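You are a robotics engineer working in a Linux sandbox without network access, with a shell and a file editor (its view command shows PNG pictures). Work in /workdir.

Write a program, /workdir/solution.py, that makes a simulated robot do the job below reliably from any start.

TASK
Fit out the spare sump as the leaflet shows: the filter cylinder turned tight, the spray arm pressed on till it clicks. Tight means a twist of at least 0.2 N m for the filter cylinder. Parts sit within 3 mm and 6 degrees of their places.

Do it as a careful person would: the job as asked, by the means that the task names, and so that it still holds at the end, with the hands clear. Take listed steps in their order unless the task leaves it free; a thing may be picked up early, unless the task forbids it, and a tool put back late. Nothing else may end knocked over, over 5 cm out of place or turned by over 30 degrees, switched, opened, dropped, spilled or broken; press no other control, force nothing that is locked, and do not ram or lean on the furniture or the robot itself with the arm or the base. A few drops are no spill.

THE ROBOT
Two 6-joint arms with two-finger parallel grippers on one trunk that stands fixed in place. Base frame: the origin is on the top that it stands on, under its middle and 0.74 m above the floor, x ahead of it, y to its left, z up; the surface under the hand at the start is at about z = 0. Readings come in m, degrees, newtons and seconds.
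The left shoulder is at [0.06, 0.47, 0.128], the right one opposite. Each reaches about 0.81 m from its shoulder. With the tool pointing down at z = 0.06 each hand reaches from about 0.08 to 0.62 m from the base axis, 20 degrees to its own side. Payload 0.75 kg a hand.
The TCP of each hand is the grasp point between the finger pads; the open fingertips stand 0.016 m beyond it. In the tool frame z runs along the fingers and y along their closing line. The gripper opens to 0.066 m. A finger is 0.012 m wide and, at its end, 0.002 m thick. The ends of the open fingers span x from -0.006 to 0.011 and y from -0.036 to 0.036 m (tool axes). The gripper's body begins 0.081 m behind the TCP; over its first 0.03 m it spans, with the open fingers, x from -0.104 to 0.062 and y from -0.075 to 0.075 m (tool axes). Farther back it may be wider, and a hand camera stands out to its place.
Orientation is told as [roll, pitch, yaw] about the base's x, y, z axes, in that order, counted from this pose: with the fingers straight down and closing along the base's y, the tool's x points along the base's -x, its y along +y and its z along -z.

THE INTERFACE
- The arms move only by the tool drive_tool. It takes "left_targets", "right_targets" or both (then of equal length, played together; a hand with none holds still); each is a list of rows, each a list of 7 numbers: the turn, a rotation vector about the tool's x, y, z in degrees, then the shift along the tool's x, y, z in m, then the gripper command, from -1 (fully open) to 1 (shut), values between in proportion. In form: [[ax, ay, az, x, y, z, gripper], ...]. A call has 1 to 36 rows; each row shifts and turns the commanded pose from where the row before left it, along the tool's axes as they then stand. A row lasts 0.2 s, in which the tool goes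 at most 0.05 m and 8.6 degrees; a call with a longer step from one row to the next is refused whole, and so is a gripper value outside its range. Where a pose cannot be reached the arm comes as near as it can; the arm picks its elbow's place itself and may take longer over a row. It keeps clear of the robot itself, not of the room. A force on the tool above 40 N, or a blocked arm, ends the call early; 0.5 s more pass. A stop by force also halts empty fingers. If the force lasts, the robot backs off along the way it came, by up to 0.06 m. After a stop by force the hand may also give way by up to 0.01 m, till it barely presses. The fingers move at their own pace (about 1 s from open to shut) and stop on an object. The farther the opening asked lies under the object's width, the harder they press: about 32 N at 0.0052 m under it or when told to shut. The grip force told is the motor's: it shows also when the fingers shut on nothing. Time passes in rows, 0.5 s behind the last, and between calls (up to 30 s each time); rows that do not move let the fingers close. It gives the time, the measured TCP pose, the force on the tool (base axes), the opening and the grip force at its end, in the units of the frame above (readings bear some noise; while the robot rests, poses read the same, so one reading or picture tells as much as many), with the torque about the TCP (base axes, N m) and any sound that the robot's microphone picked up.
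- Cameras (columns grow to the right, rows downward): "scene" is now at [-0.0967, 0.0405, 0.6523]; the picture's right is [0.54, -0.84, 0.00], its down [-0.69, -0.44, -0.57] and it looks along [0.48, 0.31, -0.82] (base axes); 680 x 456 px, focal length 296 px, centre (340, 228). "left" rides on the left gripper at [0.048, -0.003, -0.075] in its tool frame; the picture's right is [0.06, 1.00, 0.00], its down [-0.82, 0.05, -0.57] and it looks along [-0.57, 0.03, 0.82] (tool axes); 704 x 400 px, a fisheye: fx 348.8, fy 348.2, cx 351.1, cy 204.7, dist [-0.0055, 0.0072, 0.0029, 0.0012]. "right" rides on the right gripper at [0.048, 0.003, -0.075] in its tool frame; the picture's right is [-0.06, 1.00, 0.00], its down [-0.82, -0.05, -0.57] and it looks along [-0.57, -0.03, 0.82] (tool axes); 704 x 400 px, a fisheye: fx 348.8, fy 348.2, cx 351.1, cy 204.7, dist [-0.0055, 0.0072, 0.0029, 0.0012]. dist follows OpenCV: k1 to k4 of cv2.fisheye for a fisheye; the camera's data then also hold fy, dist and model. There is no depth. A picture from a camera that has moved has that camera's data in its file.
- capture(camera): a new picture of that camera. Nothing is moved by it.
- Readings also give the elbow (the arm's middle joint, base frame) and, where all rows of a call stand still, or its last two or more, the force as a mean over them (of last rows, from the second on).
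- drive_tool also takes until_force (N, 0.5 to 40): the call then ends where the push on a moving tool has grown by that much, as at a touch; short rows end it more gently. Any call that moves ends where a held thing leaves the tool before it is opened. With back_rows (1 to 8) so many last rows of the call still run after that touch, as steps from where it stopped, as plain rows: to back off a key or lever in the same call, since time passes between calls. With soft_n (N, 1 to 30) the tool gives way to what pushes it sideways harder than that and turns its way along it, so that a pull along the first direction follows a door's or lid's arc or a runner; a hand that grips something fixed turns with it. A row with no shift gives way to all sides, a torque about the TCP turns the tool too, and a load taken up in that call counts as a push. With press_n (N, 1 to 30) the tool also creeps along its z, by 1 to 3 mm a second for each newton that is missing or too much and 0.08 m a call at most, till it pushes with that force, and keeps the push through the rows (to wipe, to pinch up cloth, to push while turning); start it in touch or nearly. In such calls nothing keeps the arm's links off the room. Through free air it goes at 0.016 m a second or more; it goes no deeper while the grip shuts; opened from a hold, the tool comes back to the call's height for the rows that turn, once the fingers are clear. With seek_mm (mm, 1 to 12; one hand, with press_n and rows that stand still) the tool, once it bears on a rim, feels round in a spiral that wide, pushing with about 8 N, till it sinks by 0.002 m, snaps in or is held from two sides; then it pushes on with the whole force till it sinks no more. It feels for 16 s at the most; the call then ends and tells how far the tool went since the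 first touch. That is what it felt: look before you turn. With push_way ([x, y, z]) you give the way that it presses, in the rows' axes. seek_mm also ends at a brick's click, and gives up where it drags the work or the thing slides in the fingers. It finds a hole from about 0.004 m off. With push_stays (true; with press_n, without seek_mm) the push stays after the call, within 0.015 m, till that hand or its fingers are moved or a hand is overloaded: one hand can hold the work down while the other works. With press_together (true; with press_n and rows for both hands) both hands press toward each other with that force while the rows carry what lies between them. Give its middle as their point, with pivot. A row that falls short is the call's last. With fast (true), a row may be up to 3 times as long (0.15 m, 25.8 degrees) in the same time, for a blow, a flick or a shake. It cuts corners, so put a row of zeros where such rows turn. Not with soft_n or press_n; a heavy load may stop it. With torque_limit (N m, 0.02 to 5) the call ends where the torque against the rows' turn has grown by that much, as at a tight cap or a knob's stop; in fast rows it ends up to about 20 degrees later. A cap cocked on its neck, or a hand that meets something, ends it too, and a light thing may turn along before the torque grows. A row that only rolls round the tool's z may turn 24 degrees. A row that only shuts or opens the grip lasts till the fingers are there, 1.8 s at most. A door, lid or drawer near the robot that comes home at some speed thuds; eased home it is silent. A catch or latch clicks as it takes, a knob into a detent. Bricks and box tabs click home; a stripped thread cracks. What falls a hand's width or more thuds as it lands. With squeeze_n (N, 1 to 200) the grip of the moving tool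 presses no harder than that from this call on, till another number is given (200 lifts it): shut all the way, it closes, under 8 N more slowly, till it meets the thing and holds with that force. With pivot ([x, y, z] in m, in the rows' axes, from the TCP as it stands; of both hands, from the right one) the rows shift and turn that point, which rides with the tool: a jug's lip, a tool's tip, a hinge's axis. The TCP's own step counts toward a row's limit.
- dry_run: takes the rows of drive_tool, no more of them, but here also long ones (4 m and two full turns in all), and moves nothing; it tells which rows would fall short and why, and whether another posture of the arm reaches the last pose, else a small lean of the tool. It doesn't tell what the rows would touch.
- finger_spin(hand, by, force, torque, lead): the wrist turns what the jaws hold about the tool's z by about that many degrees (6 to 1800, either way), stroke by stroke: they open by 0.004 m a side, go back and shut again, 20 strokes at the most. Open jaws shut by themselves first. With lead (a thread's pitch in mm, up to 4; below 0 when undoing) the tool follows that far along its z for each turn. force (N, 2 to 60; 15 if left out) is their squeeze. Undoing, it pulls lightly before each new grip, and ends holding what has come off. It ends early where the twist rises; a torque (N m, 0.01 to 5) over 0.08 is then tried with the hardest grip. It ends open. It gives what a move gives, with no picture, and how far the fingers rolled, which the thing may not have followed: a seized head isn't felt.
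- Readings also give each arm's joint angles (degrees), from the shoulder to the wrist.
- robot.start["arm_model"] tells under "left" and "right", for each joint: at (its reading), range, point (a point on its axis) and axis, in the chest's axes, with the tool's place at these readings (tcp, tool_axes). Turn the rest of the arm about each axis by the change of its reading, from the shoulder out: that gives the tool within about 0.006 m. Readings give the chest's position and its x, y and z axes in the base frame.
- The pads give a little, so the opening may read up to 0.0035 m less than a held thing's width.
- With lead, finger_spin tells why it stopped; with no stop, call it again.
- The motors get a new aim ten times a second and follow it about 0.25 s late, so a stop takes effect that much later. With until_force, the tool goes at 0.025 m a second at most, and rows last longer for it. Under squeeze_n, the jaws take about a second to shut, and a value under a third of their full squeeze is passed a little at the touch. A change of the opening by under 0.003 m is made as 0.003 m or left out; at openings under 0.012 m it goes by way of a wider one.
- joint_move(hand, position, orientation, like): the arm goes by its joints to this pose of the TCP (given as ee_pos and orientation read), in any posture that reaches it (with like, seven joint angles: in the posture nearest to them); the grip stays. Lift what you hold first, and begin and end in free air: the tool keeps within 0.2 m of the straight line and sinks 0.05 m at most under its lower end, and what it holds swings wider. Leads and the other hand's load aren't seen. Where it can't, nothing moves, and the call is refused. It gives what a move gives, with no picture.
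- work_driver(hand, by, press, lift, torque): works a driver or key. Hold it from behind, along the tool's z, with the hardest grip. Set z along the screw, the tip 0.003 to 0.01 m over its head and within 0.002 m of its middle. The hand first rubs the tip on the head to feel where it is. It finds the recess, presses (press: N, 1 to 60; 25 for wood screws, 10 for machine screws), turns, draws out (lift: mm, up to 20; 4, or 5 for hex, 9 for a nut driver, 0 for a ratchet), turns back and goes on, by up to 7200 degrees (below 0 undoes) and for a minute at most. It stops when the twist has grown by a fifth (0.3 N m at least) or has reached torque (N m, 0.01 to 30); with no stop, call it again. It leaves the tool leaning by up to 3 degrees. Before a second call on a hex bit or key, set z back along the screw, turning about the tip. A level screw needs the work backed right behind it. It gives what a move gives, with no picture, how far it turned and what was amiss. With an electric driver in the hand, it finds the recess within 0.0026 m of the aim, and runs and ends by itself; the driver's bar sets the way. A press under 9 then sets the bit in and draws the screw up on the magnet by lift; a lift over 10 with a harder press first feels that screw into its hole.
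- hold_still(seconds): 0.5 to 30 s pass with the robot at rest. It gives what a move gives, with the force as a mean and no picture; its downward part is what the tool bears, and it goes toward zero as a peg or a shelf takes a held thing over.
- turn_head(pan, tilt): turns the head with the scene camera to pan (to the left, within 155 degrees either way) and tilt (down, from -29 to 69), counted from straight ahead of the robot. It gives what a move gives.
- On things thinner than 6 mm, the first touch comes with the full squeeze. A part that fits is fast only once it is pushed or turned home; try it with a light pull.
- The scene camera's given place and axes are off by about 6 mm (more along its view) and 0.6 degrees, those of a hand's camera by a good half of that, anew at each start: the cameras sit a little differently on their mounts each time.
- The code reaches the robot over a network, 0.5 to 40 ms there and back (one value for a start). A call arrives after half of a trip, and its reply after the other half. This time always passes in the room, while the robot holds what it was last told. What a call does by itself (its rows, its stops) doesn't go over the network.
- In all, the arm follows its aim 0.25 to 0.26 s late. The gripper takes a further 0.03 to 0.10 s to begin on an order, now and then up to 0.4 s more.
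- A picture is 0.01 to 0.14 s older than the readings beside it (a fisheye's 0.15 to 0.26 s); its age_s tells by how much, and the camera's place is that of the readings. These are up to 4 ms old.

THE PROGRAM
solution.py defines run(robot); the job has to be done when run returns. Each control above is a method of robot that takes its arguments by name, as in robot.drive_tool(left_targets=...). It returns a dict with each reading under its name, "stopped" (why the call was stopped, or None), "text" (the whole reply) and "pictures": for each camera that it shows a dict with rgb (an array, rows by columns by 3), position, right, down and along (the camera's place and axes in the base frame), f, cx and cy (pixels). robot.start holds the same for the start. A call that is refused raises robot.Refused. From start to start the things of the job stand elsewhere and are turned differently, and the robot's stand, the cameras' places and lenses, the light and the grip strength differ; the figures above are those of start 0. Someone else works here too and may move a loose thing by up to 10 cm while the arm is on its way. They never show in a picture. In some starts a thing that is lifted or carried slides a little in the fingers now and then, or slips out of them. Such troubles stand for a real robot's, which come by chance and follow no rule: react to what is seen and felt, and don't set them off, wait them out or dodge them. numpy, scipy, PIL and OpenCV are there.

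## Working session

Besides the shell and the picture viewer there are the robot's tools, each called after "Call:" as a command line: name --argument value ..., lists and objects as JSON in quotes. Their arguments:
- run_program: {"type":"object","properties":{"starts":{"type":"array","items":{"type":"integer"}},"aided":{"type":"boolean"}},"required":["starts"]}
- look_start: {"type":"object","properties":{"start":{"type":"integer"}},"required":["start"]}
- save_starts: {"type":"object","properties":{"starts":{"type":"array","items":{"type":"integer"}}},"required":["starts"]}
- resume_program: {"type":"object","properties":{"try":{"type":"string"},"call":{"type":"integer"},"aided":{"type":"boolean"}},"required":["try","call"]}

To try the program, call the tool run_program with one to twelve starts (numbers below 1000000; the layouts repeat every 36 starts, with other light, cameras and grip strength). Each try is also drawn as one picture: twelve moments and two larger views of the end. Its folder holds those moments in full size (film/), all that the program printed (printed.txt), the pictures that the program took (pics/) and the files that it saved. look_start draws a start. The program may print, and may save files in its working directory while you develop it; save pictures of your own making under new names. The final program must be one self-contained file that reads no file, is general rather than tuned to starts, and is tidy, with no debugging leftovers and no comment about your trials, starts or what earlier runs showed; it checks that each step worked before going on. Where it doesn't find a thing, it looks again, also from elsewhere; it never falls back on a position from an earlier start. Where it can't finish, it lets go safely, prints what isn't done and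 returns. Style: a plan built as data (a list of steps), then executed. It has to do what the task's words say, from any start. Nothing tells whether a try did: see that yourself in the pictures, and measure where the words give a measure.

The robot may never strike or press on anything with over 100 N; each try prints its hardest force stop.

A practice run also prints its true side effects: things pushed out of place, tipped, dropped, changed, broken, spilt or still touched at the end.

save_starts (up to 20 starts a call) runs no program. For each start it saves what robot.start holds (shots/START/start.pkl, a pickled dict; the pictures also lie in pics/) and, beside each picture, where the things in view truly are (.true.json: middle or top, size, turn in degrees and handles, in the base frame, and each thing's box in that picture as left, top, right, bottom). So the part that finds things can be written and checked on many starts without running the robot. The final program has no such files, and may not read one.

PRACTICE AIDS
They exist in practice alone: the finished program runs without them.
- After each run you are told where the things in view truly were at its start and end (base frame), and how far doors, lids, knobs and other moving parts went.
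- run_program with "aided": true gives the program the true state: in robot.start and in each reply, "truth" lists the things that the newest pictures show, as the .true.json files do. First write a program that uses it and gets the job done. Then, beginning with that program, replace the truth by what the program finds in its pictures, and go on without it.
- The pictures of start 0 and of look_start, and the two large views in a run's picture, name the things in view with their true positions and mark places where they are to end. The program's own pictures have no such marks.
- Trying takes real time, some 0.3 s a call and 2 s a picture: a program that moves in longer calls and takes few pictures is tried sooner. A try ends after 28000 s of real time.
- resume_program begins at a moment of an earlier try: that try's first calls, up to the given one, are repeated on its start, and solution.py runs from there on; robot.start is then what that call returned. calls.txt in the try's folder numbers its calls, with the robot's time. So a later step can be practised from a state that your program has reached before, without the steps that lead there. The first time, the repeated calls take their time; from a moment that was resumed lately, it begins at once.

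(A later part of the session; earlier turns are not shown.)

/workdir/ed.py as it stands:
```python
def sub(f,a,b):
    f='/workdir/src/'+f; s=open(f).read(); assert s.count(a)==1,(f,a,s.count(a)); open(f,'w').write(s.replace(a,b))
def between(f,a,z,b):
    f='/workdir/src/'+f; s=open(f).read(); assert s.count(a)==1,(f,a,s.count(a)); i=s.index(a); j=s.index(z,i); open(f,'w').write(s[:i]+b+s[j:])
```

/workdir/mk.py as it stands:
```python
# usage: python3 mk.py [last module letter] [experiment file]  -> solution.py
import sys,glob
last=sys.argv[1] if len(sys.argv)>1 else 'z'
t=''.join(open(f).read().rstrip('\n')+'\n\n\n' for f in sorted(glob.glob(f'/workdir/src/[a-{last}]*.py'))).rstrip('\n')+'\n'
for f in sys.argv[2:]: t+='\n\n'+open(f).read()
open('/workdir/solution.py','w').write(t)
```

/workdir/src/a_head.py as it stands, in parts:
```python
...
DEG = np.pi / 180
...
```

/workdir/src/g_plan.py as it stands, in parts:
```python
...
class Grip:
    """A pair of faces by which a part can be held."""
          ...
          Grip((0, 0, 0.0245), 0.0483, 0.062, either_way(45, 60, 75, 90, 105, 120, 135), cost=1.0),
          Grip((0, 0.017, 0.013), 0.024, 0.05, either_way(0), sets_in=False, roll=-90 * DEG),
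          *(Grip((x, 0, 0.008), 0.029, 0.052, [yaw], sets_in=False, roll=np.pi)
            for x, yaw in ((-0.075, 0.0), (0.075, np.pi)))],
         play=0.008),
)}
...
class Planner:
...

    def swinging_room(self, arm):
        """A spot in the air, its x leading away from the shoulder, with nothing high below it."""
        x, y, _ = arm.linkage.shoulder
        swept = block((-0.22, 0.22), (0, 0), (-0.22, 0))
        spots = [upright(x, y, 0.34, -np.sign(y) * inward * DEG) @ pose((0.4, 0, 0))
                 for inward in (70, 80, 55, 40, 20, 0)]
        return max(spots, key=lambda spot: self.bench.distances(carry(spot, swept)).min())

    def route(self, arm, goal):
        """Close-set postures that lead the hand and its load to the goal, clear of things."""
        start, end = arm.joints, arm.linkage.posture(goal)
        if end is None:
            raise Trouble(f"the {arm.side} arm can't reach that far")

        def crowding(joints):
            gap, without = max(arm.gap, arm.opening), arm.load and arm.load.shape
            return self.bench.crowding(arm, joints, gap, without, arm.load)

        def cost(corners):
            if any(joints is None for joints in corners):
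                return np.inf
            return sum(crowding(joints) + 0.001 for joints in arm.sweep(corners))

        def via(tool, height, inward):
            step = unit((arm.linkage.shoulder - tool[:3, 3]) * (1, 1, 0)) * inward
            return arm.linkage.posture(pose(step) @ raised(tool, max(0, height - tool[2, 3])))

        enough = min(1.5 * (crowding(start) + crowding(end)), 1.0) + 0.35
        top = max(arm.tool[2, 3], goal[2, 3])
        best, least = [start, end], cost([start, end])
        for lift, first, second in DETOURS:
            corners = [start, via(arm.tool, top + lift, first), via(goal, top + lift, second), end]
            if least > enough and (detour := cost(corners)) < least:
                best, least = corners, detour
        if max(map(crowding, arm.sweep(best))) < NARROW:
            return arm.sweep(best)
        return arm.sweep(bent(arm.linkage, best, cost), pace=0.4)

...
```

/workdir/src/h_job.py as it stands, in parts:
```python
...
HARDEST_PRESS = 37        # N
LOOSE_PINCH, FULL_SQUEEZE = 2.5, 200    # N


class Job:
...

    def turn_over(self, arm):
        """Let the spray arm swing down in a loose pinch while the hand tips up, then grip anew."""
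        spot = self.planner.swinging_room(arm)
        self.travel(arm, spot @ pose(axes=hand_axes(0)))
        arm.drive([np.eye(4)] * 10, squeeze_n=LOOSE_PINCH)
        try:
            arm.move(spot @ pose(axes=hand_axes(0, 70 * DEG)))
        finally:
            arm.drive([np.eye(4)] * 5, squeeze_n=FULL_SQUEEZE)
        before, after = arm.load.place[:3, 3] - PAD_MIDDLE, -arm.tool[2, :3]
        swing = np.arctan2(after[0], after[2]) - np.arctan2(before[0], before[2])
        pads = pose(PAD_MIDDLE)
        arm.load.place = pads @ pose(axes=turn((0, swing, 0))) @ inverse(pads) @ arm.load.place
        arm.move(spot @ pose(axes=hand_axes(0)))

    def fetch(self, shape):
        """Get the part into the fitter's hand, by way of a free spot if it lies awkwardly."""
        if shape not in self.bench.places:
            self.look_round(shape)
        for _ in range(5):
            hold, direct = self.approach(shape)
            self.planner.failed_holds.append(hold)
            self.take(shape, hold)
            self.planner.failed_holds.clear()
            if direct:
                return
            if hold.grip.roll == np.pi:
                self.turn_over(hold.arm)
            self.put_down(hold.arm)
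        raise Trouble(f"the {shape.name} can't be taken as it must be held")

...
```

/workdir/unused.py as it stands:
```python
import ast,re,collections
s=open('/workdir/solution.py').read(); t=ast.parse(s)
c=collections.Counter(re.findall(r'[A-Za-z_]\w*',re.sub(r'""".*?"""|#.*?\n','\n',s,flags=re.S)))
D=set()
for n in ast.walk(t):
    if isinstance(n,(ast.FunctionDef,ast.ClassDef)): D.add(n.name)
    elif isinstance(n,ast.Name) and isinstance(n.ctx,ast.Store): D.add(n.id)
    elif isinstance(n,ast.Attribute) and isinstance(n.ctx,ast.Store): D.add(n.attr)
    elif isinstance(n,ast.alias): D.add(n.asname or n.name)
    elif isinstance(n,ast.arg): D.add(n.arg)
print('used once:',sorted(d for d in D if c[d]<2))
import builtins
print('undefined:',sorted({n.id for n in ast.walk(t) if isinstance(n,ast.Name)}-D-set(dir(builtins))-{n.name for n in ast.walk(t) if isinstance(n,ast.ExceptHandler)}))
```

```bash
cd /workdir && cut -c1-220 runs/038_start20/log.txt | head -62
```

```text
== #0 1s get_bearings
 #3 SURVEY [('leaf', 406, -310, 2), ('leaf', 508, 215, 0), ('sump', 313, 221, -90), ('scre', 376, 444, -78), ('arm', 381, 44, -137), ('cyli', 357, -100, 0), ('bask', 399, 572, -158), ('ring', 154, 29, 0)]
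  #3 route left n13 to [284. 249. 220.] worst 0.0
     arrived [-0.3  2.2 -4.7  1.3  0.   0.5] F [-1.1  0.4 -0.8]
    d0 #6 sump 0.98 n196 [-4.  19.1  0.8 -0.2  2.7 -0.3] 
      -> [325.4 237.    0.4] z[0.1 0. ] yaw-91.2 slack [ 0.7  0.2  0.1 -2.  -2.   0. ]
  #6 route left n11 to [287. 228. 200.] worst 0.0
     arrived [-0.5  0.1 -1.7 -0.  -0.1 -0.3] F [-0.7  1.2 -0.7]
    d1 #9 sump 0.98 n193 [-0.1 -0.6  0.3 -0.   0.2  0. ] 
      -> [326.2 236.9   0.1] z[0.1 0. ] yaw-90.9 slack [ 0.7  0.3  0.1 -2.1 -2.1  0.2]
  #9 route left n23 to [331. 277. 190.] worst 0.0
     arrived [ 1.9 -1.8  2.1 -0.4 -0.3  0.2] F [0.2 0.  0.1]
    d2 #12 sump 0.95 n186 [-0.2  0.2 -0.1 -0.1  0.1  0.1] 
      -> [325.9 237.6  -0.1] z[0.  0.1] yaw-90.7 slack [ 0.8  0.2  0.2 -2.1 -2.1  0.4]
 #12 HOLD spray arm left direct=False w0.029 z0.008 yaw-137 tilt-0 cost24.3 at [393.8  60.7  26. ] z[-0.  0.] yaw-137.0
  #12 route left n9 to [446. 110. 126.] worst 0.0
     arrived [-2.   2.7 -2.6  0.7  0.8  0.3] F [-5.2  4.  -1.6]
    d3 #15 pray arm 0.76 n121 [-1.7 -1.9 -2.9  0.3 -0.3 -0.6]  T([0.386, 0.052, 0.013], 43.0, 180)
      -> [388.5  52.7  25.1] z[0.3 0.3] yaw-137.6 slack [ 0.7 -0.3  0.6 -2.  -2.1  0.3]
== #15 43s take spray arm
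    d4 #18 pray arm 0.92 n154 [ 1.1  1.1  1.4  0.1 -0.1 -0.4]  T([0.386, 0.052, 0.013], 43.0, 180)
      -> [389.9  53.   26.6] z[0.1 0.1] yaw-137.9 slack [ 0.7 -0.   0.4 -1.9 -2.1  0.3]
    d5 #21 pray arm 0.94 n154 [-0.3 -0.1  0.8 -0.   0.   0. ]  T([0.386, 0.052, 0.013], 43.0, 180)
      -> [389.8  52.7  26.5] z[-0. -0.] yaw-137.9 slack [ 0.7  0.   0.3 -1.9 -2.1  0.3]
   #24 settle(3) [ 0.5  0.3  1.2  0.1 -0.  -0. ]
   #26 settle(0) [-1.4 -0.1  0.1 -0.3 -0.1 -0.1]
   #27 open 0.0 0.0307 F [-2.3  2.9  1.4] [-0.13  0.01 -0.06] [439.7 101.6  23.5] z[-0.6  0.1] yaw42.1
    d6 #29 pray arm 0.82 n111 [ 1.9  0.5  0.6 -0.1  0.1  0.1]  T([0.386, 0.052, 0.013], 45.0, 180)
      -> [390.  53.  27.] z[-0.1 -0.1] yaw-137.8 slack [ 0.7  0.1  0.3 -1.9 -2.1  0.3]
== turn over
  #30 route left n41 to [130.  76. 340.] worst 0.0
    #32 drive 41 [120.5  76.  338.4] z[1.4 0.2] yaw100.1 F [-1.3  4.2 -6.6] [0.03 0.04 0.02]
       gap 0.0307 32.4 (33, [0.128, 0.004, 0.326], 103.0, 178) j [ 82.  14.  50.  -2. 116.   1.]
     arrived [-9.  -0.2 -1.6  0.2 -1.4  0.1] F [-1.3  4.2 -6.6]
  #34 stopped in row 4 (left hand): the held thing left the tool; the commanded pose is now the measured one ['heard: thud, thud, thud']
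!! Trouble as I try to juggle: the spray arm slipped out of the fingers.
== #34 44s recover
  #34 route left n24 to [260. 540. 300.] worst 0.0
    #35 drive 24 [259.1 540.7 293.5] z[ 0.1 -1.4] yaw-160.0 F [ 2.4 -0.3  2.1] [0.02 0.06 0.06]
     arrived [-0.9  0.7 -6.5 -1.4 -0.1  0. ] F [ 2.4 -0.3  2.1]
 #38 SURVEY [('leaf', 515, 226, 0), ('leaf', 416, -297, 1), ('sump', 322, 230, -90), ('scre', 388, 452, -72), ('arm', 41, 129, -72), ('cyli', 364, -90, 0), ('bask', 406, 581, -160), ('ring', 175, 40, 0)]
 #38 HOLD spray arm left direct=False w0.029 z0.008 yaw-72 tilt-0 cost24.2 at [ 41.2 129.2  26. ] z[-0. -0.] yaw-72.0
  #38 route left n23 to [ 19. 198. 126.] worst 0.0
    #39 drive 23 [ 22.4 199.4 123.4] z[0.5 0.9] yaw108.2 F [ 1.3 -0.3  1.8] [-0.01 -0.05 -0.05]
     arrived [ 3.4  1.7 -2.6  0.9 -0.5  0.2] F [ 1.3 -0.3  1.8]
    d7 #41 pray arm 0.50 n82 [ 0.6  1.2  1.8 -0.1  0.  -1.5]  T([0.031, 0.131, 0.013], -72.0, 180)
      -> [ 36.9 133.6  27.3] z[-0.  -0.1] yaw-76.9 slack [ 0.7 -0.   0.5 -1.9 -2.2  0.3]
== #41 82s take spray arm
    #42 drive 3 [ 18.7 203.1  77.5] z[-0.  -0.2] yaw103.2 F [-0.1  0.2  1.4] [0.04 0.01 0.03]
    d8 #44 pray arm 0.53 n88 [-0.2 -0.   1.8 -0.1  0.1 -1.4]  T([0.031, 0.131, 0.013], -72.0, 180)
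      -> [ 36.8 134.2  27.5] z[-0.  -0.1] yaw-78.3 slack [ 0.7 -0.1  0.6 -1.9 -2.2  0.4]
    #45 drive 2 [ 20.9 204.9  53.4] z[-0.1 -0.3] yaw101.7 F [-1.1  0.   1.3] [0.03 0.05 0.06]
    d9 #47 pray arm 0.65 n107 [-0.2  2.3  2.1 -0.3  0.1 -0.1]  T([0.031, 0.131, 0.013], -72.0, 180)
      -> [ 36.8 135.2  27.9] z[-0.1 -0.2] yaw-78.4 slack [ 0.7 -0.2  0.7 -2.  -2.2  0.4]
    #48 drive 1 [ 22.3 204.5  52.4] z[-0.4 -0.5] yaw101.0 F [-1.  -2.2  0.2] [ 0.08  0.   -0.02]
    #49 drive 1 [ 23.2 206.8  51.7] z[ 0.1 -0.1] yaw102.0 F [ 0.5 -2.1 -0.4] [-0.02 -0.01 -0.02]
    #50 drive 1 [ 21.9 207.   52. ] z[0.  0.1] yaw101.6 F [ 0.6  0.6 -1.7] [-0.02 -0.03  0.06]
    #51 drive 1 [ 22.7 205.   52.8] z[-0.3 -0.3] yaw101.3 F [-0.3  0.  -1.8] [ 0.04 -0.03  0.  ]
    #52 drive 1 [ 22.5 204.5  52.3] z[-0.3 -0.6] yaw102.0 F [-0.6 -3.  -0.6] [-0.02  0.04 -0.03]
    #53 drive 1 [ 22.6 206.9  52.4] z[-0.2 -0.1] yaw102.0 F [-0.4 -3.6 -0.8] [-0.03  0.02  0.07]
    #54 drive 1 [ 22.4 206.3  52.6] z[-0.  -0.2] yaw101.1 F [ 0.  -1.2 -2.2] [0.04 0.   0.06]
   #54 settle(7) [ 0.1  0.5 -0.   0.  -0.1 -0.5]
```

View /workdir/runs/038_start20/film.png

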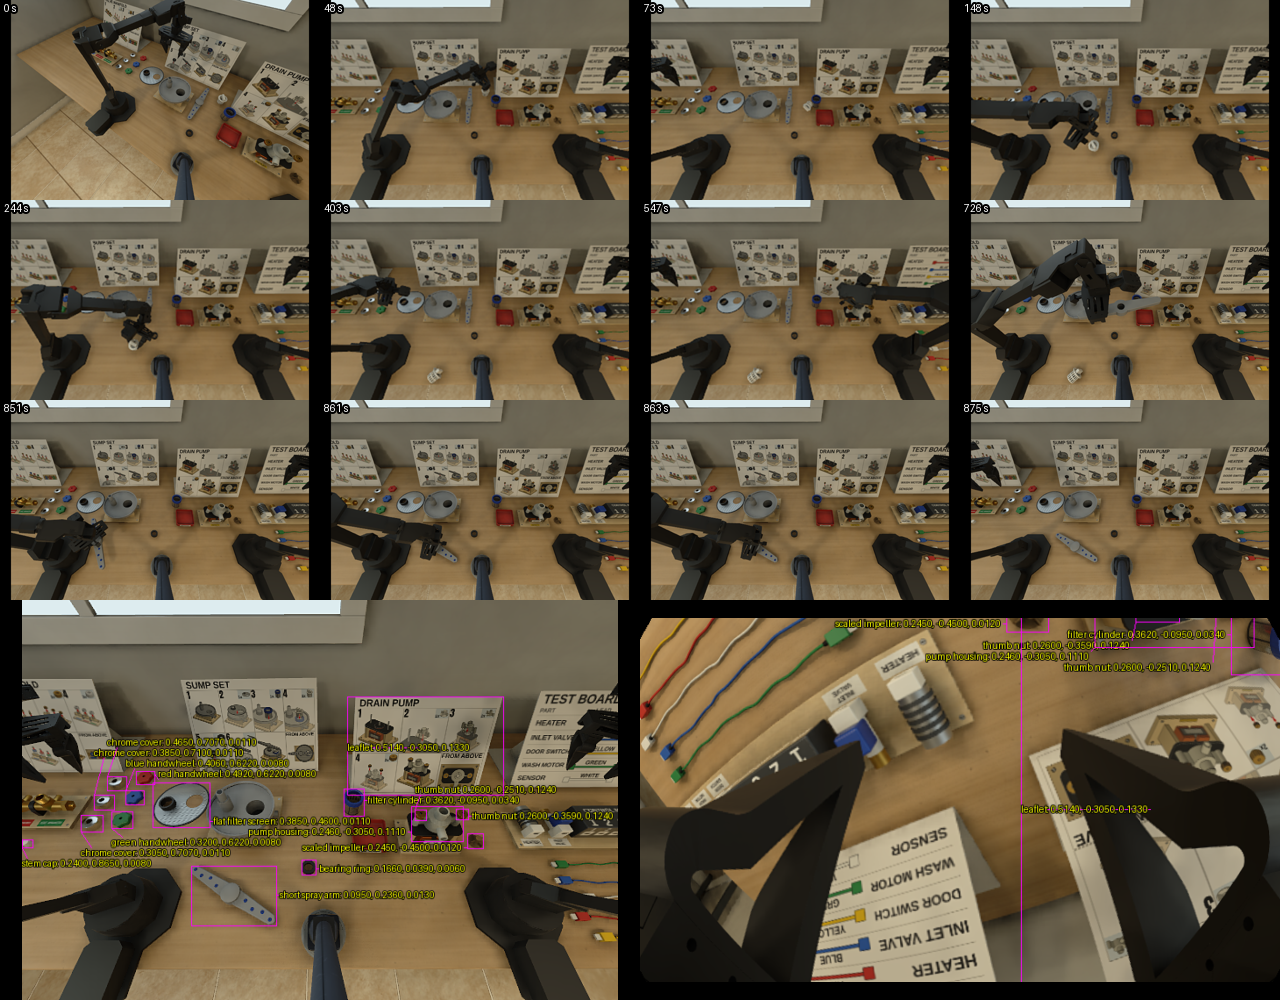

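```bash
cd /workdir && cp -r src src_038 && cat ed.py && python3 - <<'E'
from ed import *
between('h_job.py','    def turn_over(self, arm):','    def fetch(self, shape):','')
sub('h_job.py',"""            if hold.grip.roll == np.pi:
                self.turn_over(hold.arm)
""","")
sub('h_job.py',"LOOSE_PINCH, FULL_SQUEEZE = 2.5, 200    # N\n","")
between('g_plan.py','    def swinging_room(self, arm):','    def route(self, arm, goal):','')
sub('g_plan.py',"""sets_in=False, roll=-90 * DEG),
          *(Grip((x, 0, 0.008), 0.029, 0.052, [yaw], sets_in=False, roll=np.pi)
            for x, yaw in ((-0.075, 0.0), (0.075, np.pi)))],
""","""sets_in=False, roll=-90 * DEG)],
""")
E
diff -r src_032 src
```

```text
def sub(f,a,b):
    f='/workdir/src/'+f; s=open(f).read(); assert s.count(a)==1,(f,a,s.count(a)); open(f,'w').write(s.replace(a,b))
def between(f,a,z,b):
    f='/workdir/src/'+f; s=open(f).read(); assert s.count(a)==1,(f,a,s.count(a)); i=s.index(a); j=s.index(z,i); open(f,'w').write(s[:i]+b+s[j:])
diff -r src_032/b_shapes.py src/b_shapes.py
229a230,240
> 
> def hub_sides(radius, high):
>     return [circle(radius, z, BLUENESS, FALLS, side, keep=lambda out: abs(out[:, 1]) > 0.75)
>             for z, side in ((high, FAR), (0.0, NEAR))]
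> 
> 
> def blade_sides(z, side):
>     return [line((0.03 * a, 0.018 * b, z), (0.12 * a, 0.0123 * b, z), (0, b, 0),
>                  BLUENESS, FALLS, side, count=12) for a in (1, -1) for b in (1, -1)]
> 
> 
231,232c242
<     circle(0.024, 0.0227, BLUENESS, FALLS, FAR, keep=lambda out: abs(out[:, 1]) > 0.75),
<     circle(0.024, 0.0, BLUENESS, FALLS, NEAR, keep=lambda out: abs(out[:, 1]) > 0.75),
---
>     *hub_sides(0.024, 0.0227),
235,236c245
<     *(line((0.03 * a, 0.018 * b, 0.0148), (0.12 * a, 0.0123 * b, 0.0148), (0, b, 0),
<            BLUENESS, FALLS, FAR, count=12) for a in (1, -1) for b in (1, -1)),
---
>     *blade_sides(0.0148, FAR),
239,240c248,256
<     *(Drum(0.0195 - 0.06 * abs(x), 0.003, 0.015, x=x) for x in np.linspace(-0.124, 0.124, 18)),
< ], np.pi)
---
>     Drum(0.012, 0.0227, 0.026),
>     *(Drum(0.0195 - 0.06 * abs(x), 0.0, 0.015, x=x) for x in np.linspace(-0.124, 0.124, 18)),
> ], np.pi, leans=(90 * DEG, 180 * DEG), safe_lean=55 * DEG, toppled_edges=[
>     *hub_sides(0.025, 0.0217),
>     flanks(0.025, 0.0, 0.0217, BLUENESS, FALLS, count=6),
>     *blade_sides(0.016, FAR),
>     *blade_sides(0.0005, NEAR),
>     circle(0.0128, 0.0, LIGHT, RISES, count=90),
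> ])
diff -r src_032/c_vision.py src/c_vision.py
186c186
<         spot = pose(carry(guess, UP * shape.height / 2) * (1, 1, 0))
---
>         spot = upright(*carry(guess, UP * shape.height / 2)[:2], 0, yaw_of(guess))
diff -r src_032/f_survey.py src/f_survey.py
53a54,56
>             rests = [np.eye(4), *(upright(0, 0, 0, yaw) @ rest for yaw in (90 * DEG, -90 * DEG)
>                                   for rest in shape.rests[1:] if fallen)]
>             places = [blob @ rest for blob in self.blobs(shape) for rest in rests]
55c58
<                                for place in self.blobs(shape)], 0.03)
---
>                                for place in places], 0.03)
diff -r src_032/g_plan.py src/g_plan.py
26a27
>     roll: float = 0.0          # about the part's x, if the grip is meant for it when it has toppled
73c74,75
<           Grip((0, 0, 0.0245), 0.0483, 0.062, either_way(45, 60, 75, 90, 105, 120, 135), cost=1.0)],
---
>           Grip((0, 0, 0.0245), 0.0483, 0.062, either_way(45, 60, 75, 90, 105, 120, 135), cost=1.0),
>           Grip((0, 0.017, 0.013), 0.024, 0.05, either_way(0), sets_in=False, roll=-90 * DEG)],
88,89c90,91
<     yaws, level = ALL_ROUND if grip.yaws is None else grip.yaws, np.eye(3)
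<     if toppled(place):
---
>     yaws, level = ALL_ROUND if grip.yaws is None else grip.yaws, turn((grip.roll, 0, 0))
>     if toppled(place) and not grip.roll:
101a104
>     closing = 0.0 if shape is SPRAY_ARM else bearing((0, 0), load.place[1])
103c106
<         for spin in either_way(0) - bearing((0, 0), load.place[1]):
---
>         for spin in either_way(0) - closing:
```

```bash
cd /workdir && python3 mk.py && python3 unused.py; awk 'length>100{print FILENAME": "FNR}' solution.py; wc -l solution.py; python3 mk.py z exp/trace.py; cat sm.py lg.sh
```

```text
used once: ['__post_init__']
undefined: []
1862 solution.py
# summary of runs: python3 sm.py 025
import sys,glob,re
for d in sorted(glob.glob(f'runs/{sys.argv[1]}*'),key=lambda d:int(d.split('start')[1])):
    try: L=open(d+'/log.txt').read().split('\n')
    except OSError: continue
    out=[]; n=0
    for i,l in enumerate(L):
        if 'INSPECT' in l:
            m=re.search(r'INSPECT (.*?) (\[.*?\]|None)',l); v=m.group(2)
            out.append(m.group(1).split()[-1][:3]+(':None' if v=='None' else ':%.1f'%float(v.strip('[]').split()[2])))
        elif 'TWIST' in l: out.append('tw'+l.split()[1])
        elif l.startswith('!! Trouble'): out.append('<'+l.split(': ',1)[1][4:-1]+'>')
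        elif 'SPOT' in l: out.append('relay')
        elif 'snap' in l:
            m=re.search(r'F \[(.*?)\]',L[i-1]); out.append('snap%s'%(m and m.group(1).split()[2]))
        elif 'crack' in l or 'Traceback' in l or 'Not done' in l: out.append(l[:40])
        elif ' lower ' in l and 'True' in l and 'foot' in l and i+1<len(L):
            if not any('open' in x for x in L[i+1:i+3]): out.append('peck')
    print(d.split('start')[1].rjust(4),' '.join(out))
#!/bin/bash
# lg.sh RUN START from_regex [n]
awk "/$3/{f=1} f" runs/$1_start$2/log.txt | grep -v "^      ->" | cut -c1-${5:-190} | head -${4:-40}
```

Call:
run_program --starts '[400,401,402,403,404,405,406,407,408,409,410,411]'

```text
start 400: the program ran to its end; ended at 497 s after 336 calls; force stops 0; side effects: none; picture: runs/039_start400/film.png
truly, at the start (base frame, m): flat filter screen middle [0.23, 0.144, 0.011], turned 174.0 degrees; bearing ring middle [0.46, -0.205, 0.006], turned 108.0 degrees; strainer basket middle [0.368, -0.377, 0.028], turned 88.0 degrees; short spray arm middle [0.308, -0.285, 0.013], turned 3.0 degrees; filter cylinder middle [0.499, -0.323, 0.034], turned -93.0 degrees; thumb nut middle [0.26, -0.551, 0.124], turned -90.0 degrees; chrome cover middle [0.305, 0.407, 0.011], turned 90.0 degrees; chrome cover middle [0.385, 0.41, 0.011], turned 90.0 degrees; stem cap middle [0.24, 0.565, 0.008], turned 90.0 degrees; green handwheel middle [0.32, 0.322, 0.008], turned -56.0 degrees; chrome cover middle [0.465, 0.407, 0.011], turned 90.0 degrees; pump housing middle [0.246, -0.605, 0.111], turned -90.0 degrees; blue handwheel middle [0.406, 0.322, 0.008], turned -90.0 degrees; scrap tray middle [0.26, -0.437, 0.013], turned -92.0 degrees; thumb nut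 middle [0.26, -0.659, 0.124], turned -90.0 degrees; red handwheel middle [0.492, 0.322, 0.008], turned -73.0 degrees
truly, at the end (base frame, m): flat filter screen middle [0.321, -0.065, 0.083], turned -90.0 degrees; bearing ring middle [0.32, -0.025, 0.122], turned -117.0 degrees; strainer basket middle [0.32, -0.106, 0.083], turned 90.0 degrees; short spray arm middle [0.32, -0.025, 0.141], turned -90.0 degrees; filter cylinder middle [0.32, -0.105, 0.058], turned 180.0 degrees; thumb nut middle [0.26, -0.551, 0.124], turned -90.0 degrees; pump housing middle [0.246, -0.605, 0.111], turned -90.0 degrees; thumb nut middle [0.26, -0.659, 0.124], turned -90.0 degrees; new impeller middle [0.26, -0.605, 0.099], turned -90.0 degrees; stem cap middle [0.24, 0.565, 0.008], turned 90.0 degrees; scrap tray middle [0.26, -0.437, 0.013], turned -92.0 degrees; chrome cover middle [0.305, 0.407, 0.011], turned 90.0 degrees; leaflet middle [0.514, -0.605, 0.133], turned -90.0 degrees; chrome cover middle [0.385, 0.41, 0.011], turned 90.0 degrees; scaled impeller middle [0.245, -0.75, 0.012], turned -70.0 degrees; green handwheel middle [0.32, 0.322, 0.008], turned -56.0 degrees
The sump is fitted out.

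start 401: the program ran to its end; ended at 466 s after 318 calls; force stops 0; side effects: none; picture: runs/039_start401/film.png
truly, at the start (base frame, m): flat filter screen middle [0.262, 0.464, 0.011], turned -84.0 degrees; bearing ring middle [0.197, -0.03, 0.006], turned -52.0 degrees; strainer basket middle [0.343, -0.022, 0.028], turned 90.0 degrees; short spray arm middle [0.36, 0.077, 0.013], turned -1.0 degrees; filter cylinder middle [0.458, -0.034, 0.034], turned 24.0 degrees; thumb nut middle [0.26, -0.359, 0.124], turned -90.0 degrees; pump housing middle [0.246, -0.305, 0.111], turned -90.0 degrees; thumb nut middle [0.26, -0.251, 0.124], turned -90.0 degrees; scaled impeller middle [0.245, -0.45, 0.012], turned -70.0 degrees; leaflet middle [0.514, -0.305, 0.133], turned -90.0 degrees; leaflet middle [0.611, 0.23, 0.133], turned -90.0 degrees
truly, at the end (base frame, m): flat filter screen middle [0.32, 0.235, 0.083], turned -90.0 degrees; strainer basket middle [0.319, 0.194, 0.083], turned -89.0 degrees; short spray arm middle [0.32, 0.275, 0.141], turned 89.0 degrees; filter cylinder middle [0.32, 0.195, 0.058], turned -53.0 degrees; thumb nut middle [0.26, -0.359, 0.124], turned -90.0 degrees; scaled impeller middle [0.245, -0.45, 0.012], turned -70.0 degrees; pump housing middle [0.246, -0.305, 0.111], turned -90.0 degrees; green handwheel middle [0.32, 0.622, 0.008], turned -56.0 degrees; blue handwheel middle [0.406, 0.622, 0.008], turned -90.0 degrees; chrome cover middle [0.305, 0.707, 0.011], turned 90.0 degrees; thumb nut middle [0.26, -0.251, 0.124], turned -90.0 degrees; chrome cover middle [0.385, 0.71, 0.011], turned 90.0 degrees; red handwheel middle [0.492, 0.622, 0.008], turned -73.0 degrees; chrome cover middle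 [0.465, 0.707, 0.011], turned 90.0 degrees; leaflet middle [0.514, -0.305, 0.133], turned -90.0 degrees
Trouble as I try to lay the flat filter screen into the sump: the flat filter screen isn't where it was.
The sump is fitted out.

start 402: the program ran to its end; ended at 561 s after 350 calls; force stops 0; side effects: none; picture: runs/039_start402/film.png
truly, at the start (base frame, m): flat filter screen middle [0.197, 0.176, 0.011], turned -86.0 degrees; bearing ring middle [0.52, -0.326, 0.006], turned 106.0 degrees; strainer basket middle [0.366, -0.386, 0.028], turned -108.0 degrees; short spray arm middle [0.291, -0.248, 0.013], turned 6.0 degrees; filter cylinder middle [0.449, -0.144, 0.034], turned 122.0 degrees; thumb nut middle [0.26, -0.551, 0.124], turned -90.0 degrees; chrome cover middle [0.385, 0.41, 0.011], turned 90.0 degrees; chrome cover middle [0.465, 0.407, 0.011], turned 90.0 degrees; chrome cover middle [0.305, 0.407, 0.011], turned 90.0 degrees; scrap tray middle [0.26, -0.437, 0.013], turned -92.0 degrees; blue handwheel middle [0.406, 0.322, 0.008], turned -90.0 degrees; green handwheel middle [0.32, 0.322, 0.008], turned -56.0 degrees; red handwheel middle [0.492, 0.322, 0.008], turned -73.0 degrees; pump housing middle [0.246, -0.605, 0.111], turned -90.0 degrees; stem cap middle [0.24, 0.565, 0.008], turned 90.0 degrees; leaflet middle [0.618, 0.625, 0.133], turned -90.0 degrees
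truly, at the end (base frame, m): flat filter screen middle [0.32, -0.065, 0.083], turned -90.0 degrees; strainer basket middle [0.32, -0.106, 0.083], turned -90.0 degrees; short spray arm middle [0.32, -0.025, 0.141], turned 91.0 degrees; filter cylinder middle [0.32, -0.105, 0.058], turned 18.0 degrees; thumb nut middle [0.26, -0.551, 0.124], turned -90.0 degrees; pump housing middle [0.246, -0.605, 0.111], turned -90.0 degrees; thumb nut middle [0.26, -0.659, 0.124], turned -90.0 degrees; new impeller middle [0.26, -0.605, 0.099], turned -90.0 degrees; stem cap middle [0.24, 0.565, 0.008], turned 90.0 degrees; scrap tray middle [0.26, -0.437, 0.013], turned -92.0 degrees; chrome cover middle [0.305, 0.407, 0.011], turned 90.0 degrees; chrome cover middle [0.385, 0.41, 0.011], turned 90.0 degrees; leaflet middle [0.514, -0.605, 0.133], turned -90.0 degrees; scaled impeller middle [0.245, -0.75, 0.012], turned -70.0 degrees; green handwheel middle [0.32, 0.322, 0.008], turned -56.0 degrees; chrome cover middle [0.465, 0.407, 0.011], turned 90.0 degrees
Trouble as I try to lay the flat filter screen into the sump: the flat filter screen isn't where it was.
The sump is fitted out.

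start 403: the program ran to its end; ended at 461 s after 299 calls; force stops 0; side effects: none; picture: runs/039_start403/film.png
truly, at the start (base frame, m): flat filter screen middle [0.349, 0.429, 0.011], turned 158.0 degrees; bearing ring middle [0.425, -0.003, 0.006], turned -114.0 degrees; strainer basket middle [0.15, -0.009, 0.028], turned -154.0 degrees; short spray arm middle [0.313, 0.076, 0.013], turned 2.0 degrees; filter cylinder middle [0.334, -0.019, 0.034], turned -95.0 degrees; thumb nut middle [0.26, -0.359, 0.124], turned -90.0 degrees; pump housing middle [0.246, -0.305, 0.111], turned -90.0 degrees; new impeller middle [0.26, -0.305, 0.099], turned -90.0 degrees; thumb nut middle [0.26, -0.251, 0.124], turned -90.0 degrees; scaled impeller middle [0.245, -0.45, 0.012], turned -70.0 degrees; leaflet middle [0.611, 0.252, 0.133], turned -89.0 degrees; blue handwheel middle [0.406, 0.622, 0.008], turned -90.0 degrees; green handwheel middle [0.32, 0.622, 0.008], turned -56.0 degrees; red handwheel middle [0.492, 0.622, 0.008], turned -73.0 degrees; leaflet middle [0.514, -0.305, 0.133], turned -90.0 degrees; chrome cover middle [0.385, 0.71, 0.011], turned 90.0 degrees
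truly, at the end (base frame, m): flat filter screen middle [0.32, 0.235, 0.083], turned -90.0 degrees; strainer basket middle [0.32, 0.196, 0.083], turned 90.0 degrees; short spray arm middle [0.32, 0.275, 0.141], turned 94.0 degrees; filter cylinder middle [0.32, 0.195, 0.058], turned -79.0 degrees; thumb nut middle [0.26, -0.359, 0.124], turned -90.0 degrees; scaled impeller middle [0.245, -0.45, 0.012], turned -70.0 degrees; pump housing middle [0.246, -0.305, 0.111], turned -90.0 degrees; green handwheel middle [0.32, 0.622, 0.008], turned -56.0 degrees; thumb nut middle [0.26, -0.251, 0.124], turned -90.0 degrees; chrome cover middle [0.305, 0.707, 0.011], turned 90.0 degrees; blue handwheel middle [0.406, 0.622, 0.008], turned -90.0 degrees; chrome cover middle [0.385, 0.71, 0.011], turned 90.0 degrees; red handwheel middle [0.492, 0.622, 0.008], turned -73.0 degrees; chrome cover middle [0.465, 0.707, 0.011], turned 90.0 degrees; leaflet middle [0.514, -0.305, 0.133], turned -90.0 degrees; stem cap middle [0.24, 0.865, 0.008], turned 90.0 degrees
The sump is fitted out.

start 404: the program ran to its end; ended at 783 s after 460 calls; force stops 0; side effects: none; picture: runs/039_start404/film.png
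truly, at the start (base frame, m): flat filter screen middle [0.169, 0.237, 0.011], turned 34.0 degrees; bearing ring middle [0.467, -0.236, 0.006], turned 26.0 degrees; strainer basket middle [0.207, -0.211, 0.028], turned -44.0 degrees; short spray arm middle [0.177, -0.083, 0.013], turned -3.0 degrees; filter cylinder middle [0.368, -0.175, 0.034], turned -168.0 degrees; thumb nut middle [0.26, -0.451, 0.124], turned -90.0 degrees; scrap tray middle [0.26, -0.337, 0.013], turned -92.0 degrees; pump housing middle [0.246, -0.505, 0.111], turned -90.0 degrees; leaflet middle [0.62, 0.044, 0.133], turned -90.0 degrees; thumb nut middle [0.26, -0.559, 0.124], turned -90.0 degrees; leaflet middle [0.514, -0.505, 0.133], turned -90.0 degrees
truly, at the end (base frame, m): flat filter screen middle [0.319, 0.035, 0.083], turned -90.0 degrees; strainer basket middle [0.32, -0.005, 0.083], turned 90.0 degrees; short spray arm middle [0.32, 0.075, 0.141], turned -92.0 degrees; filter cylinder middle [0.32, -0.005, 0.058], turned -143.0 degrees; thumb nut middle [0.26, -0.559, 0.124], turned -90.0 degrees; thumb nut middle [0.26, -0.451, 0.124], turned -90.0 degrees; pump housing middle [0.246, -0.505, 0.111], turned -90.0 degrees; new impeller middle [0.26, -0.505, 0.099], turned -90.0 degrees; chrome cover middle [0.305, 0.507, 0.011], turned 90.0 degrees; scaled impeller middle [0.245, -0.65, 0.012], turned -70.0 degrees; stem cap middle [0.24, 0.665, 0.008], turned 90.0 degrees; chrome cover middle [0.385, 0.51, 0.011], turned 90.0 degrees; green handwheel middle [0.32, 0.422, 0.008], turned -56.0 degrees; leaflet middle [0.514, -0.505, 0.133], turned -90.0 degrees; blue handwheel middle [0.406, 0.422, 0.008], turned -90.0 degrees; scrap tray middle [0.26, -0.337, 0.013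], turned -92.0 degrees
Trouble as I try to lay the flat filter screen into the sump: the flat filter screen slipped out of the fingers.
Trouble as I try to set the filter cylinder into the bore: the filter cylinder isn't where it was.
The sump is fitted out.

start 405: the program ran to its end; ended at 649 s after 412 calls; force stops 0; side effects: none; picture: runs/039_start405/film.png
truly, at the start (base frame, m): flat filter screen middle [0.343, 0.13, 0.011], turned -38.0 degrees; bearing ring middle [0.106, -0.219, 0.006], turned 105.0 degrees; strainer basket middle [0.448, -0.309, 0.028], turned 18.0 degrees; short spray arm middle [0.36, -0.223, 0.013], turned -1.0 degrees; filter cylinder middle [0.457, -0.138, 0.034], turned 61.0 degrees; chrome cover middle [0.305, 0.407, 0.011], turned 90.0 degrees; chrome cover middle [0.385, 0.41, 0.011], turned 90.0 degrees; stem cap middle [0.24, 0.565, 0.008], turned 90.0 degrees; thumb nut middle [0.26, -0.551, 0.124], turned -90.0 degrees; green handwheel middle [0.32, 0.322, 0.008], turned -56.0 degrees; chrome cover middle [0.465, 0.407, 0.011], turned 90.0 degrees; blue handwheel middle [0.406, 0.322, 0.008], turned -90.0 degrees; scrap tray middle [0.26, -0.437, 0.013], turned -92.0 degrees; red handwheel middle [0.492, 0.322, 0.008], turned -73.0 degrees; pump housing middle [0.246, -0.605, 0.111], turned -90.0 degrees; leaflet middle [0.619, 0.625, 0.133], turned -90.0 degrees
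truly, at the end (base frame, m): flat filter screen middle [0.32, -0.065, 0.083], turned -91.0 degrees; bearing ring middle [0.32, -0.025, 0.122], turned -88.0 degrees; strainer basket middle [0.321, -0.104, 0.083], turned -89.0 degrees; short spray arm middle [0.32, -0.025, 0.141], turned -90.0 degrees; filter cylinder middle [0.32, -0.105, 0.058], turned 166.0 degrees; thumb nut middle [0.26, -0.551, 0.124], turned -90.0 degrees; pump housing middle [0.246, -0.605, 0.111], turned -90.0 degrees; thumb nut middle [0.26, -0.659, 0.124], turned -90.0 degrees; new impeller middle [0.26, -0.605, 0.099], turned -90.0 degrees; stem cap middle [0.24, 0.565, 0.008], turned 90.0 degrees; scrap tray middle [0.26, -0.437, 0.013], turned -92.0 degrees; chrome cover middle [0.305, 0.407, 0.011], turned 90.0 degrees; leaflet middle [0.514, -0.605, 0.133], turned -90.0 degrees; chrome cover middle [0.385, 0.41, 0.011], turned 90.0 degrees; scaled impeller middle [0.245, -0.75, 0.012], turned -70.0 degrees; green handwheel middle [0.32, 0.322, 0.008], turned -56.0 degrees
Trouble as I try to lay the flat filter screen into the sump: the flat filter screen slipped out of the fingers.
Trouble as I try to put the spray arm on the spindle: the spray arm slipped out of the fingers.
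The sump is fitted out.

start 406: the program ran to its end; ended at 460 s after 307 calls; force stops 0; side effects: none; picture: runs/039_start406/film.png
truly, at the start (base frame, m): flat filter screen middle [0.338, 0.086, 0.011], turned -66.0 degrees; bearing ring middle [0.418, -0.361, 0.006], turned -20.0 degrees; strainer basket middle [0.325, -0.321, 0.028], turned -57.0 degrees; short spray arm middle [0.11, -0.2, 0.013], turned -30.0 degrees; filter cylinder middle [0.584, -0.359, 0.034], turned -16.0 degrees; thumb nut middle [0.26, -0.601, 0.124], turned -90.0 degrees; stem cap middle [0.24, 0.515, 0.008], turned 90.0 degrees; chrome cover middle [0.305, 0.357, 0.011], turned 90.0 degrees; chrome cover middle [0.385, 0.36, 0.011], turned 90.0 degrees; scrap tray middle [0.26, -0.487, 0.013], turned -92.0 degrees; pump housing middle [0.247, -0.655, 0.111], turned -90.0 degrees; chrome cover middle [0.465, 0.357, 0.011], turned 90.0 degrees; green handwheel middle [0.32, 0.272, 0.008], turned -56.0 degrees; thumb nut middle [0.26, -0.709, 0.124], turned -90.0 degrees; blue handwheel middle [0.406, 0.272, 0.008], turned -90.0 degrees; leaflet middle [0.618, 0.575, 0.133], turned -90.0 degrees
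truly, at the end (base frame, m): flat filter screen middle [0.32, -0.114, 0.083], turned -90.0 degrees; bearing ring middle [0.32, -0.075, 0.122], turned 174.0 degrees; strainer basket middle [0.319, -0.156, 0.083], turned 89.0 degrees; short spray arm middle [0.32, -0.075, 0.141], turned -92.0 degrees; filter cylinder middle [0.32, -0.155, 0.058], turned 170.0 degrees; thumb nut middle [0.26, -0.601, 0.124], turned -90.0 degrees; pump housing middle [0.247, -0.655, 0.111], turned -90.0 degrees; thumb nut middle [0.26, -0.709, 0.124], turned -90.0 degrees; stem cap middle [0.24, 0.515, 0.008], turned 90.0 degrees; scrap tray middle [0.26, -0.487, 0.013], turned -92.0 degrees; chrome cover middle [0.305, 0.357, 0.011], turned 90.0 degrees; leaflet middle [0.514, -0.655, 0.133], turned -90.0 degrees; chrome cover middle [0.385, 0.36, 0.011], turned 90.0 degrees; scaled impeller middle [0.245, -0.8, 0.012], turned -70.0 degrees; chrome cover middle [0.465, 0.357, 0.011], turned 90.0 degrees; green handwheel middle [0.32, 0.272, 0.008], turned -56.0 degrees
The sump is fitted out.

start 407: the program ran to its end; ended at 596 s after 383 calls; force stops 0; side effects: none; picture: runs/039_start407/film.png
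truly, at the start (base frame, m): flat filter screen middle [0.33, 0.088, 0.011], turned -62.0 degrees; bearing ring middle [0.258, -0.378, 0.006], turned 155.0 degrees; strainer basket middle [0.373, -0.367, 0.028], turned -52.0 degrees; short spray arm middle [0.271, -0.27, 0.013], turned -4.0 degrees; filter cylinder middle [0.499, -0.371, 0.034], turned -99.0 degrees; chrome cover middle [0.385, 0.36, 0.011], turned 90.0 degrees; thumb nut middle [0.26, -0.601, 0.124], turned -90.0 degrees; chrome cover middle [0.465, 0.357, 0.011], turned 90.0 degrees; chrome cover middle [0.305, 0.357, 0.011], turned 90.0 degrees; scrap tray middle [0.26, -0.487, 0.013], turned -92.0 degrees; leaflet middle [0.619, 0.575, 0.133], turned -90.0 degrees; stem cap middle [0.24, 0.515, 0.008], turned 90.0 degrees; blue handwheel middle [0.406, 0.272, 0.008], turned -90.0 degrees; green handwheel middle [0.32, 0.272, 0.008], turned -56.0 degrees; pump housing middle [0.246, -0.655, 0.111], turned -90.0 degrees; red handwheel middle [0.492, 0.272, 0.008], turned -73.0 degrees
truly, at the end (base frame, m): flat filter screen middle [0.32, -0.115, 0.083], turned -90.0 degrees; strainer basket middle [0.32, -0.156, 0.083], turned 89.0 degrees; short spray arm middle [0.32, -0.075, 0.141], turned -90.0 degrees; filter cylinder middle [0.32, -0.155, 0.058], turned -134.0 degrees; thumb nut middle [0.26, -0.601, 0.124], turned -90.0 degrees; pump housing middle [0.246, -0.655, 0.111], turned -90.0 degrees; new impeller middle [0.26, -0.655, 0.099], turned -90.0 degrees; thumb nut middle [0.26, -0.709, 0.124], turned -90.0 degrees; stem cap middle [0.24, 0.515, 0.008], turned 90.0 degrees; scrap tray middle [0.26, -0.487, 0.013], turned -92.0 degrees; chrome cover middle [0.305, 0.357, 0.011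], turned 90.0 degrees; leaflet middle [0.514, -0.655, 0.133], turned -90.0 degrees; chrome cover middle [0.385, 0.36, 0.011], turned 90.0 degrees; scaled impeller middle [0.245, -0.8, 0.012], turned -70.0 degrees; chrome cover middle [0.465, 0.357, 0.011], turned 90.0 degrees; green handwheel middle [0.32, 0.272, 0.008], turned -56.0 degrees
Trouble as I try to lay the flat filter screen into the sump: the flat filter screen isn't where it was.
Trouble as I try to put the bearing ring over the spindle: the bearing ring slipped out of the fingers.
The sump is fitted out.

start 408: the program ran to its end; ended at 504 s after 329 calls; force stops 0; side effects: none; picture: runs/039_start408/film.png
truly, at the start (base frame, m): flat filter screen middle [0.355, 0.44, 0.011], turned 124.0 degrees; bearing ring middle [0.293, -0.001, 0.006], turned -13.0 degrees; strainer basket middle [0.381, -0.041, 0.028], turned -79.0 degrees; short spray arm middle [0.333, 0.072, 0.013], turned -179.0 degrees; filter cylinder middle [0.568, 0.004, 0.034], turned 12.0 degrees; thumb nut middle [0.26, -0.359, 0.124], turned -90.0 degrees; pump housing middle [0.246, -0.305, 0.111], turned -90.0 degrees; thumb nut middle [0.26, -0.251, 0.124], turned -90.0 degrees; scaled impeller middle [0.245, -0.45, 0.012], turned -70.0 degrees; leaflet middle [0.514, -0.305, 0.133], turned -90.0 degrees; leaflet middle [0.602, 0.359, 0.133], turned -90.0 degrees; scrap tray middle [0.26, -0.137, 0.013], turned -92.0 degrees
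truly, at the end (base frame, m): flat filter screen middle [0.32, 0.235, 0.083], turned -90.0 degrees; strainer basket middle [0.319, 0.195, 0.083], turned 89.0 degrees; short spray arm middle [0.32, 0.275, 0.141], turned 87.0 degrees; filter cylinder middle [0.32, 0.195, 0.058], turned -150.0 degrees; thumb nut middle [0.26, -0.359, 0.124], turned -90.0 degrees; pump housing middle [0.246, -0.305, 0.111], turned -90.0 degrees; scaled impeller middle [0.245, -0.45, 0.012], turned -70.0 degrees; green handwheel middle [0.32, 0.622, 0.008], turned -56.0 degrees; thumb nut middle [0.26, -0.251, 0.124], turned -90.0 degrees; chrome cover middle [0.305, 0.707, 0.011], turned 90.0 degrees; blue handwheel middle [0.406, 0.622, 0.008], turned -90.0 degrees; chrome cover middle [0.385, 0.71, 0.011], turned 90.0 degrees; red handwheel middle [0.492, 0.622, 0.008], turned -73.0 degrees; chrome cover middle [0.465, 0.707, 0.011], turned 90.0 degrees; leaflet middle [0.514, -0.305, 0.133], turned -90.0 degrees; leaflet middle [0.602, 0.359, 0.133], turned -90.0 degrees
The sump is fitted out.

start 409: the program ran to its end; ended at 578 s after 389 calls; force stops 0; side effects: none; picture: runs/039_start409/film.png
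truly, at the start (base frame, m): flat filter screen middle [0.307, 0.179, 0.011], turned 91.0 degrees; bearing ring middle [0.166, -0.354, 0.006], turned -135.0 degrees; strainer basket middle [0.357, -0.332, 0.028], turned -105.0 degrees; short spray arm middle [0.297, -0.228, 0.013], turned -9.0 degrees; filter cylinder middle [0.494, -0.329, 0.034], turned 84.0 degrees; thumb nut middle [0.26, -0.551, 0.124], turned -90.0 degrees; pump housing middle [0.246, -0.605, 0.111], turned -90.0 degrees; chrome cover middle [0.385, 0.41, 0.011], turned 90.0 degrees; chrome cover middle [0.465, 0.407, 0.011], turned 90.0 degrees; chrome cover middle [0.305, 0.407, 0.011], turned 90.0 degrees; scrap tray middle [0.26, -0.437, 0.013], turned -92.0 degrees; thumb nut middle [0.26, -0.659, 0.124], turned -90.0 degrees; blue handwheel middle [0.406, 0.322, 0.008], turned -90.0 degrees; leaflet middle [0.514, -0.605, 0.133], turned -90.0 degrees; green handwheel middle [0.32, 0.322, 0.008], turned -56.0 degrees; red handwheel middle [0.492, 0.322, 0.008], turned -73.0 degrees
truly, at the end (base frame, m): flat filter screen middle [0.32, -0.065, 0.083], turned -90.0 degrees; strainer basket middle [0.32, -0.106, 0.083], turned -90.0 degrees; short spray arm middle [0.32, -0.025, 0.141], turned 91.0 degrees; filter cylinder middle [0.32, -0.105, 0.058], turned 75.0 degrees; thumb nut middle [0.26, -0.551, 0.124], turned -90.0 degrees; pump housing middle [0.246, -0.605, 0.111], turned -90.0 degrees; thumb nut middle [0.26, -0.659, 0.124], turned -90.0 degrees; new impeller middle [0.26, -0.605, 0.099], turned -90.0 degrees; stem cap middle [0.24, 0.565, 0.008], turned 90.0 degrees; scrap tray middle [0.26, -0.437, 0.013], turned -92.0 degrees; chrome cover middle [0.305, 0.407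, 0.011], turned 90.0 degrees; leaflet middle [0.514, -0.605, 0.133], turned -90.0 degrees; chrome cover middle [0.385, 0.41, 0.011], turned 90.0 degrees; scaled impeller middle [0.245, -0.75, 0.012], turned -70.0 degrees; green handwheel middle [0.32, 0.322, 0.008], turned -56.0 degrees; chrome cover middle [0.465, 0.407, 0.011], turned 90.0 degrees
Trouble as I try to lay the flat filter screen into the sump: the flat filter screen isn't where it was.
The sump is fitted out.

start 410: the program ran to its end; ended at 623 s after 375 calls; force stops 0; side effects: none; picture: runs/039_start410/film.png
truly, at the start (base frame, m): flat filter screen middle [0.287, 0.153, 0.011], turned -22.0 degrees; bearing ring middle [0.622, -0.327, 0.006], turned 128.0 degrees; strainer basket middle [0.327, -0.318, 0.028], turned -48.0 degrees; short spray arm middle [0.197, -0.22, 0.013], turned 172.0 degrees; filter cylinder middle [0.423, -0.202, 0.034], turned 96.0 degrees; chrome cover middle [0.305, 0.407, 0.011], turned 90.0 degrees; thumb nut middle [0.26, -0.551, 0.124], turned -90.0 degrees; chrome cover middle [0.385, 0.41, 0.011], turned 90.0 degrees; stem cap middle [0.24, 0.565, 0.008], turned 90.0 degrees; green handwheel middle [0.32, 0.322, 0.008], turned -56.0 degrees; scrap tray middle [0.26, -0.437, 0.013], turned -92.0 degrees; chrome cover middle [0.465, 0.407, 0.011], turned 90.0 degrees; blue handwheel middle [0.406, 0.322, 0.008], turned -90.0 degrees; pump housing middle [0.246, -0.605, 0.111], turned -90.0 degrees; red handwheel middle [0.492, 0.322, 0.008], turned -73.0 degrees; thumb nut middle [0.26, -0.659, 0.124], turned -90.0 degrees
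truly, at the end (base frame, m): flat filter screen middle [0.319, -0.064, 0.083], turned -90.0 degrees; strainer basket middle [0.319, -0.105, 0.083], turned -90.0 degrees; short spray arm middle [0.32, -0.025, 0.141], turned -88.0 degrees; filter cylinder middle [0.32, -0.105, 0.058], turned 51.0 degrees; thumb nut middle [0.26, -0.551, 0.124], turned -90.0 degrees; pump housing middle [0.246, -0.605, 0.111], turned -90.0 degrees; thumb nut middle [0.26, -0.659, 0.124], turned -90.0 degrees; new impeller middle [0.26, -0.605, 0.099], turned -90.0 degrees; stem cap middle [0.24, 0.565, 0.008], turned 90.0 degrees; scrap tray middle [0.26, -0.437, 0.013], turned -92.0 degrees; chrome cover middle [0.305, 0.407, 0.011], turned 90.0 degrees; leaflet middle [0.514, -0.605, 0.133], turned -90.0 degrees; chrome cover middle [0.385, 0.41, 0.011], turned 90.0 degrees; scaled impeller middle [0.245, -0.75, 0.012], turned -70.0 degrees; green handwheel middle [0.32, 0.322, 0.008], turned -56.0 degrees; chrome cover middle [0.465, 0.407, 0.011], turned 90.0 degrees
Trouble as I try to lay the flat filter screen into the sump: the flat filter screen isn't where it was.
The sump is fitted out.

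start 411: the program ran to its end; ended at 505 s after 355 calls; force stops 0; side effects: none; picture: runs/039_start411/film.png
truly, at the start (base frame, m): flat filter screen middle [0.398, 0.466, 0.011], turned -88.0 degrees; bearing ring middle [0.211, -0.012, 0.006], turned -131.0 degrees; strainer basket middle [0.367, -0.057, 0.028], turned -99.0 degrees; short spray arm middle [0.358, 0.081, 0.013], turned 2.0 degrees; filter cylinder middle [0.493, -0.031, 0.034], turned 75.0 degrees; thumb nut middle [0.26, -0.251, 0.124], turned -90.0 degrees; scrap tray middle [0.26, -0.137, 0.013], turned -92.0 degrees; pump housing middle [0.246, -0.305, 0.111], turned -90.0 degrees; thumb nut middle [0.26, -0.359, 0.124], turned -90.0 degrees; leaflet middle [0.514, -0.305, 0.133], turned -90.0 degrees; leaflet middle [0.616, 0.235, 0.133], turned -90.0 degrees
truly, at the end (base frame, m): flat filter screen middle [0.32, 0.235, 0.083], turned -90.0 degrees; strainer basket middle [0.321, 0.196, 0.083], turned 89.0 degrees; short spray arm middle [0.32, 0.275, 0.141], turned -92.0 degrees; filter cylinder middle [0.32, 0.195, 0.058], turned -165.0 degrees; thumb nut middle [0.26, -0.359, 0.124], turned -90.0 degrees; scaled impeller middle [0.245, -0.45, 0.012], turned -70.0 degrees; pump housing middle [0.246, -0.305, 0.111], turned -90.0 degrees; green handwheel middle [0.32, 0.622, 0.008], turned -56.0 degrees; thumb nut middle [0.26, -0.251, 0.124], turned -90.0 degrees; chrome cover middle [0.305, 0.707, 0.011], turned 90.0 degrees; blue handwheel middle [0.406, 0.622, 0.008], turned -90.0 degrees; chrome cover middle [0.385, 0.71, 0.011], turned 90.0 degrees; red handwheel middle [0.492, 0.622, 0.008], turned -73.0 degrees; chrome cover middle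 [0.465, 0.707, 0.011], turned 90.0 degrees; leaflet middle [0.514, -0.305, 0.133], turned -90.0 degrees; stem cap middle [0.24, 0.865, 0.008], turned 90.0 degrees
The sump is fitted out.
```

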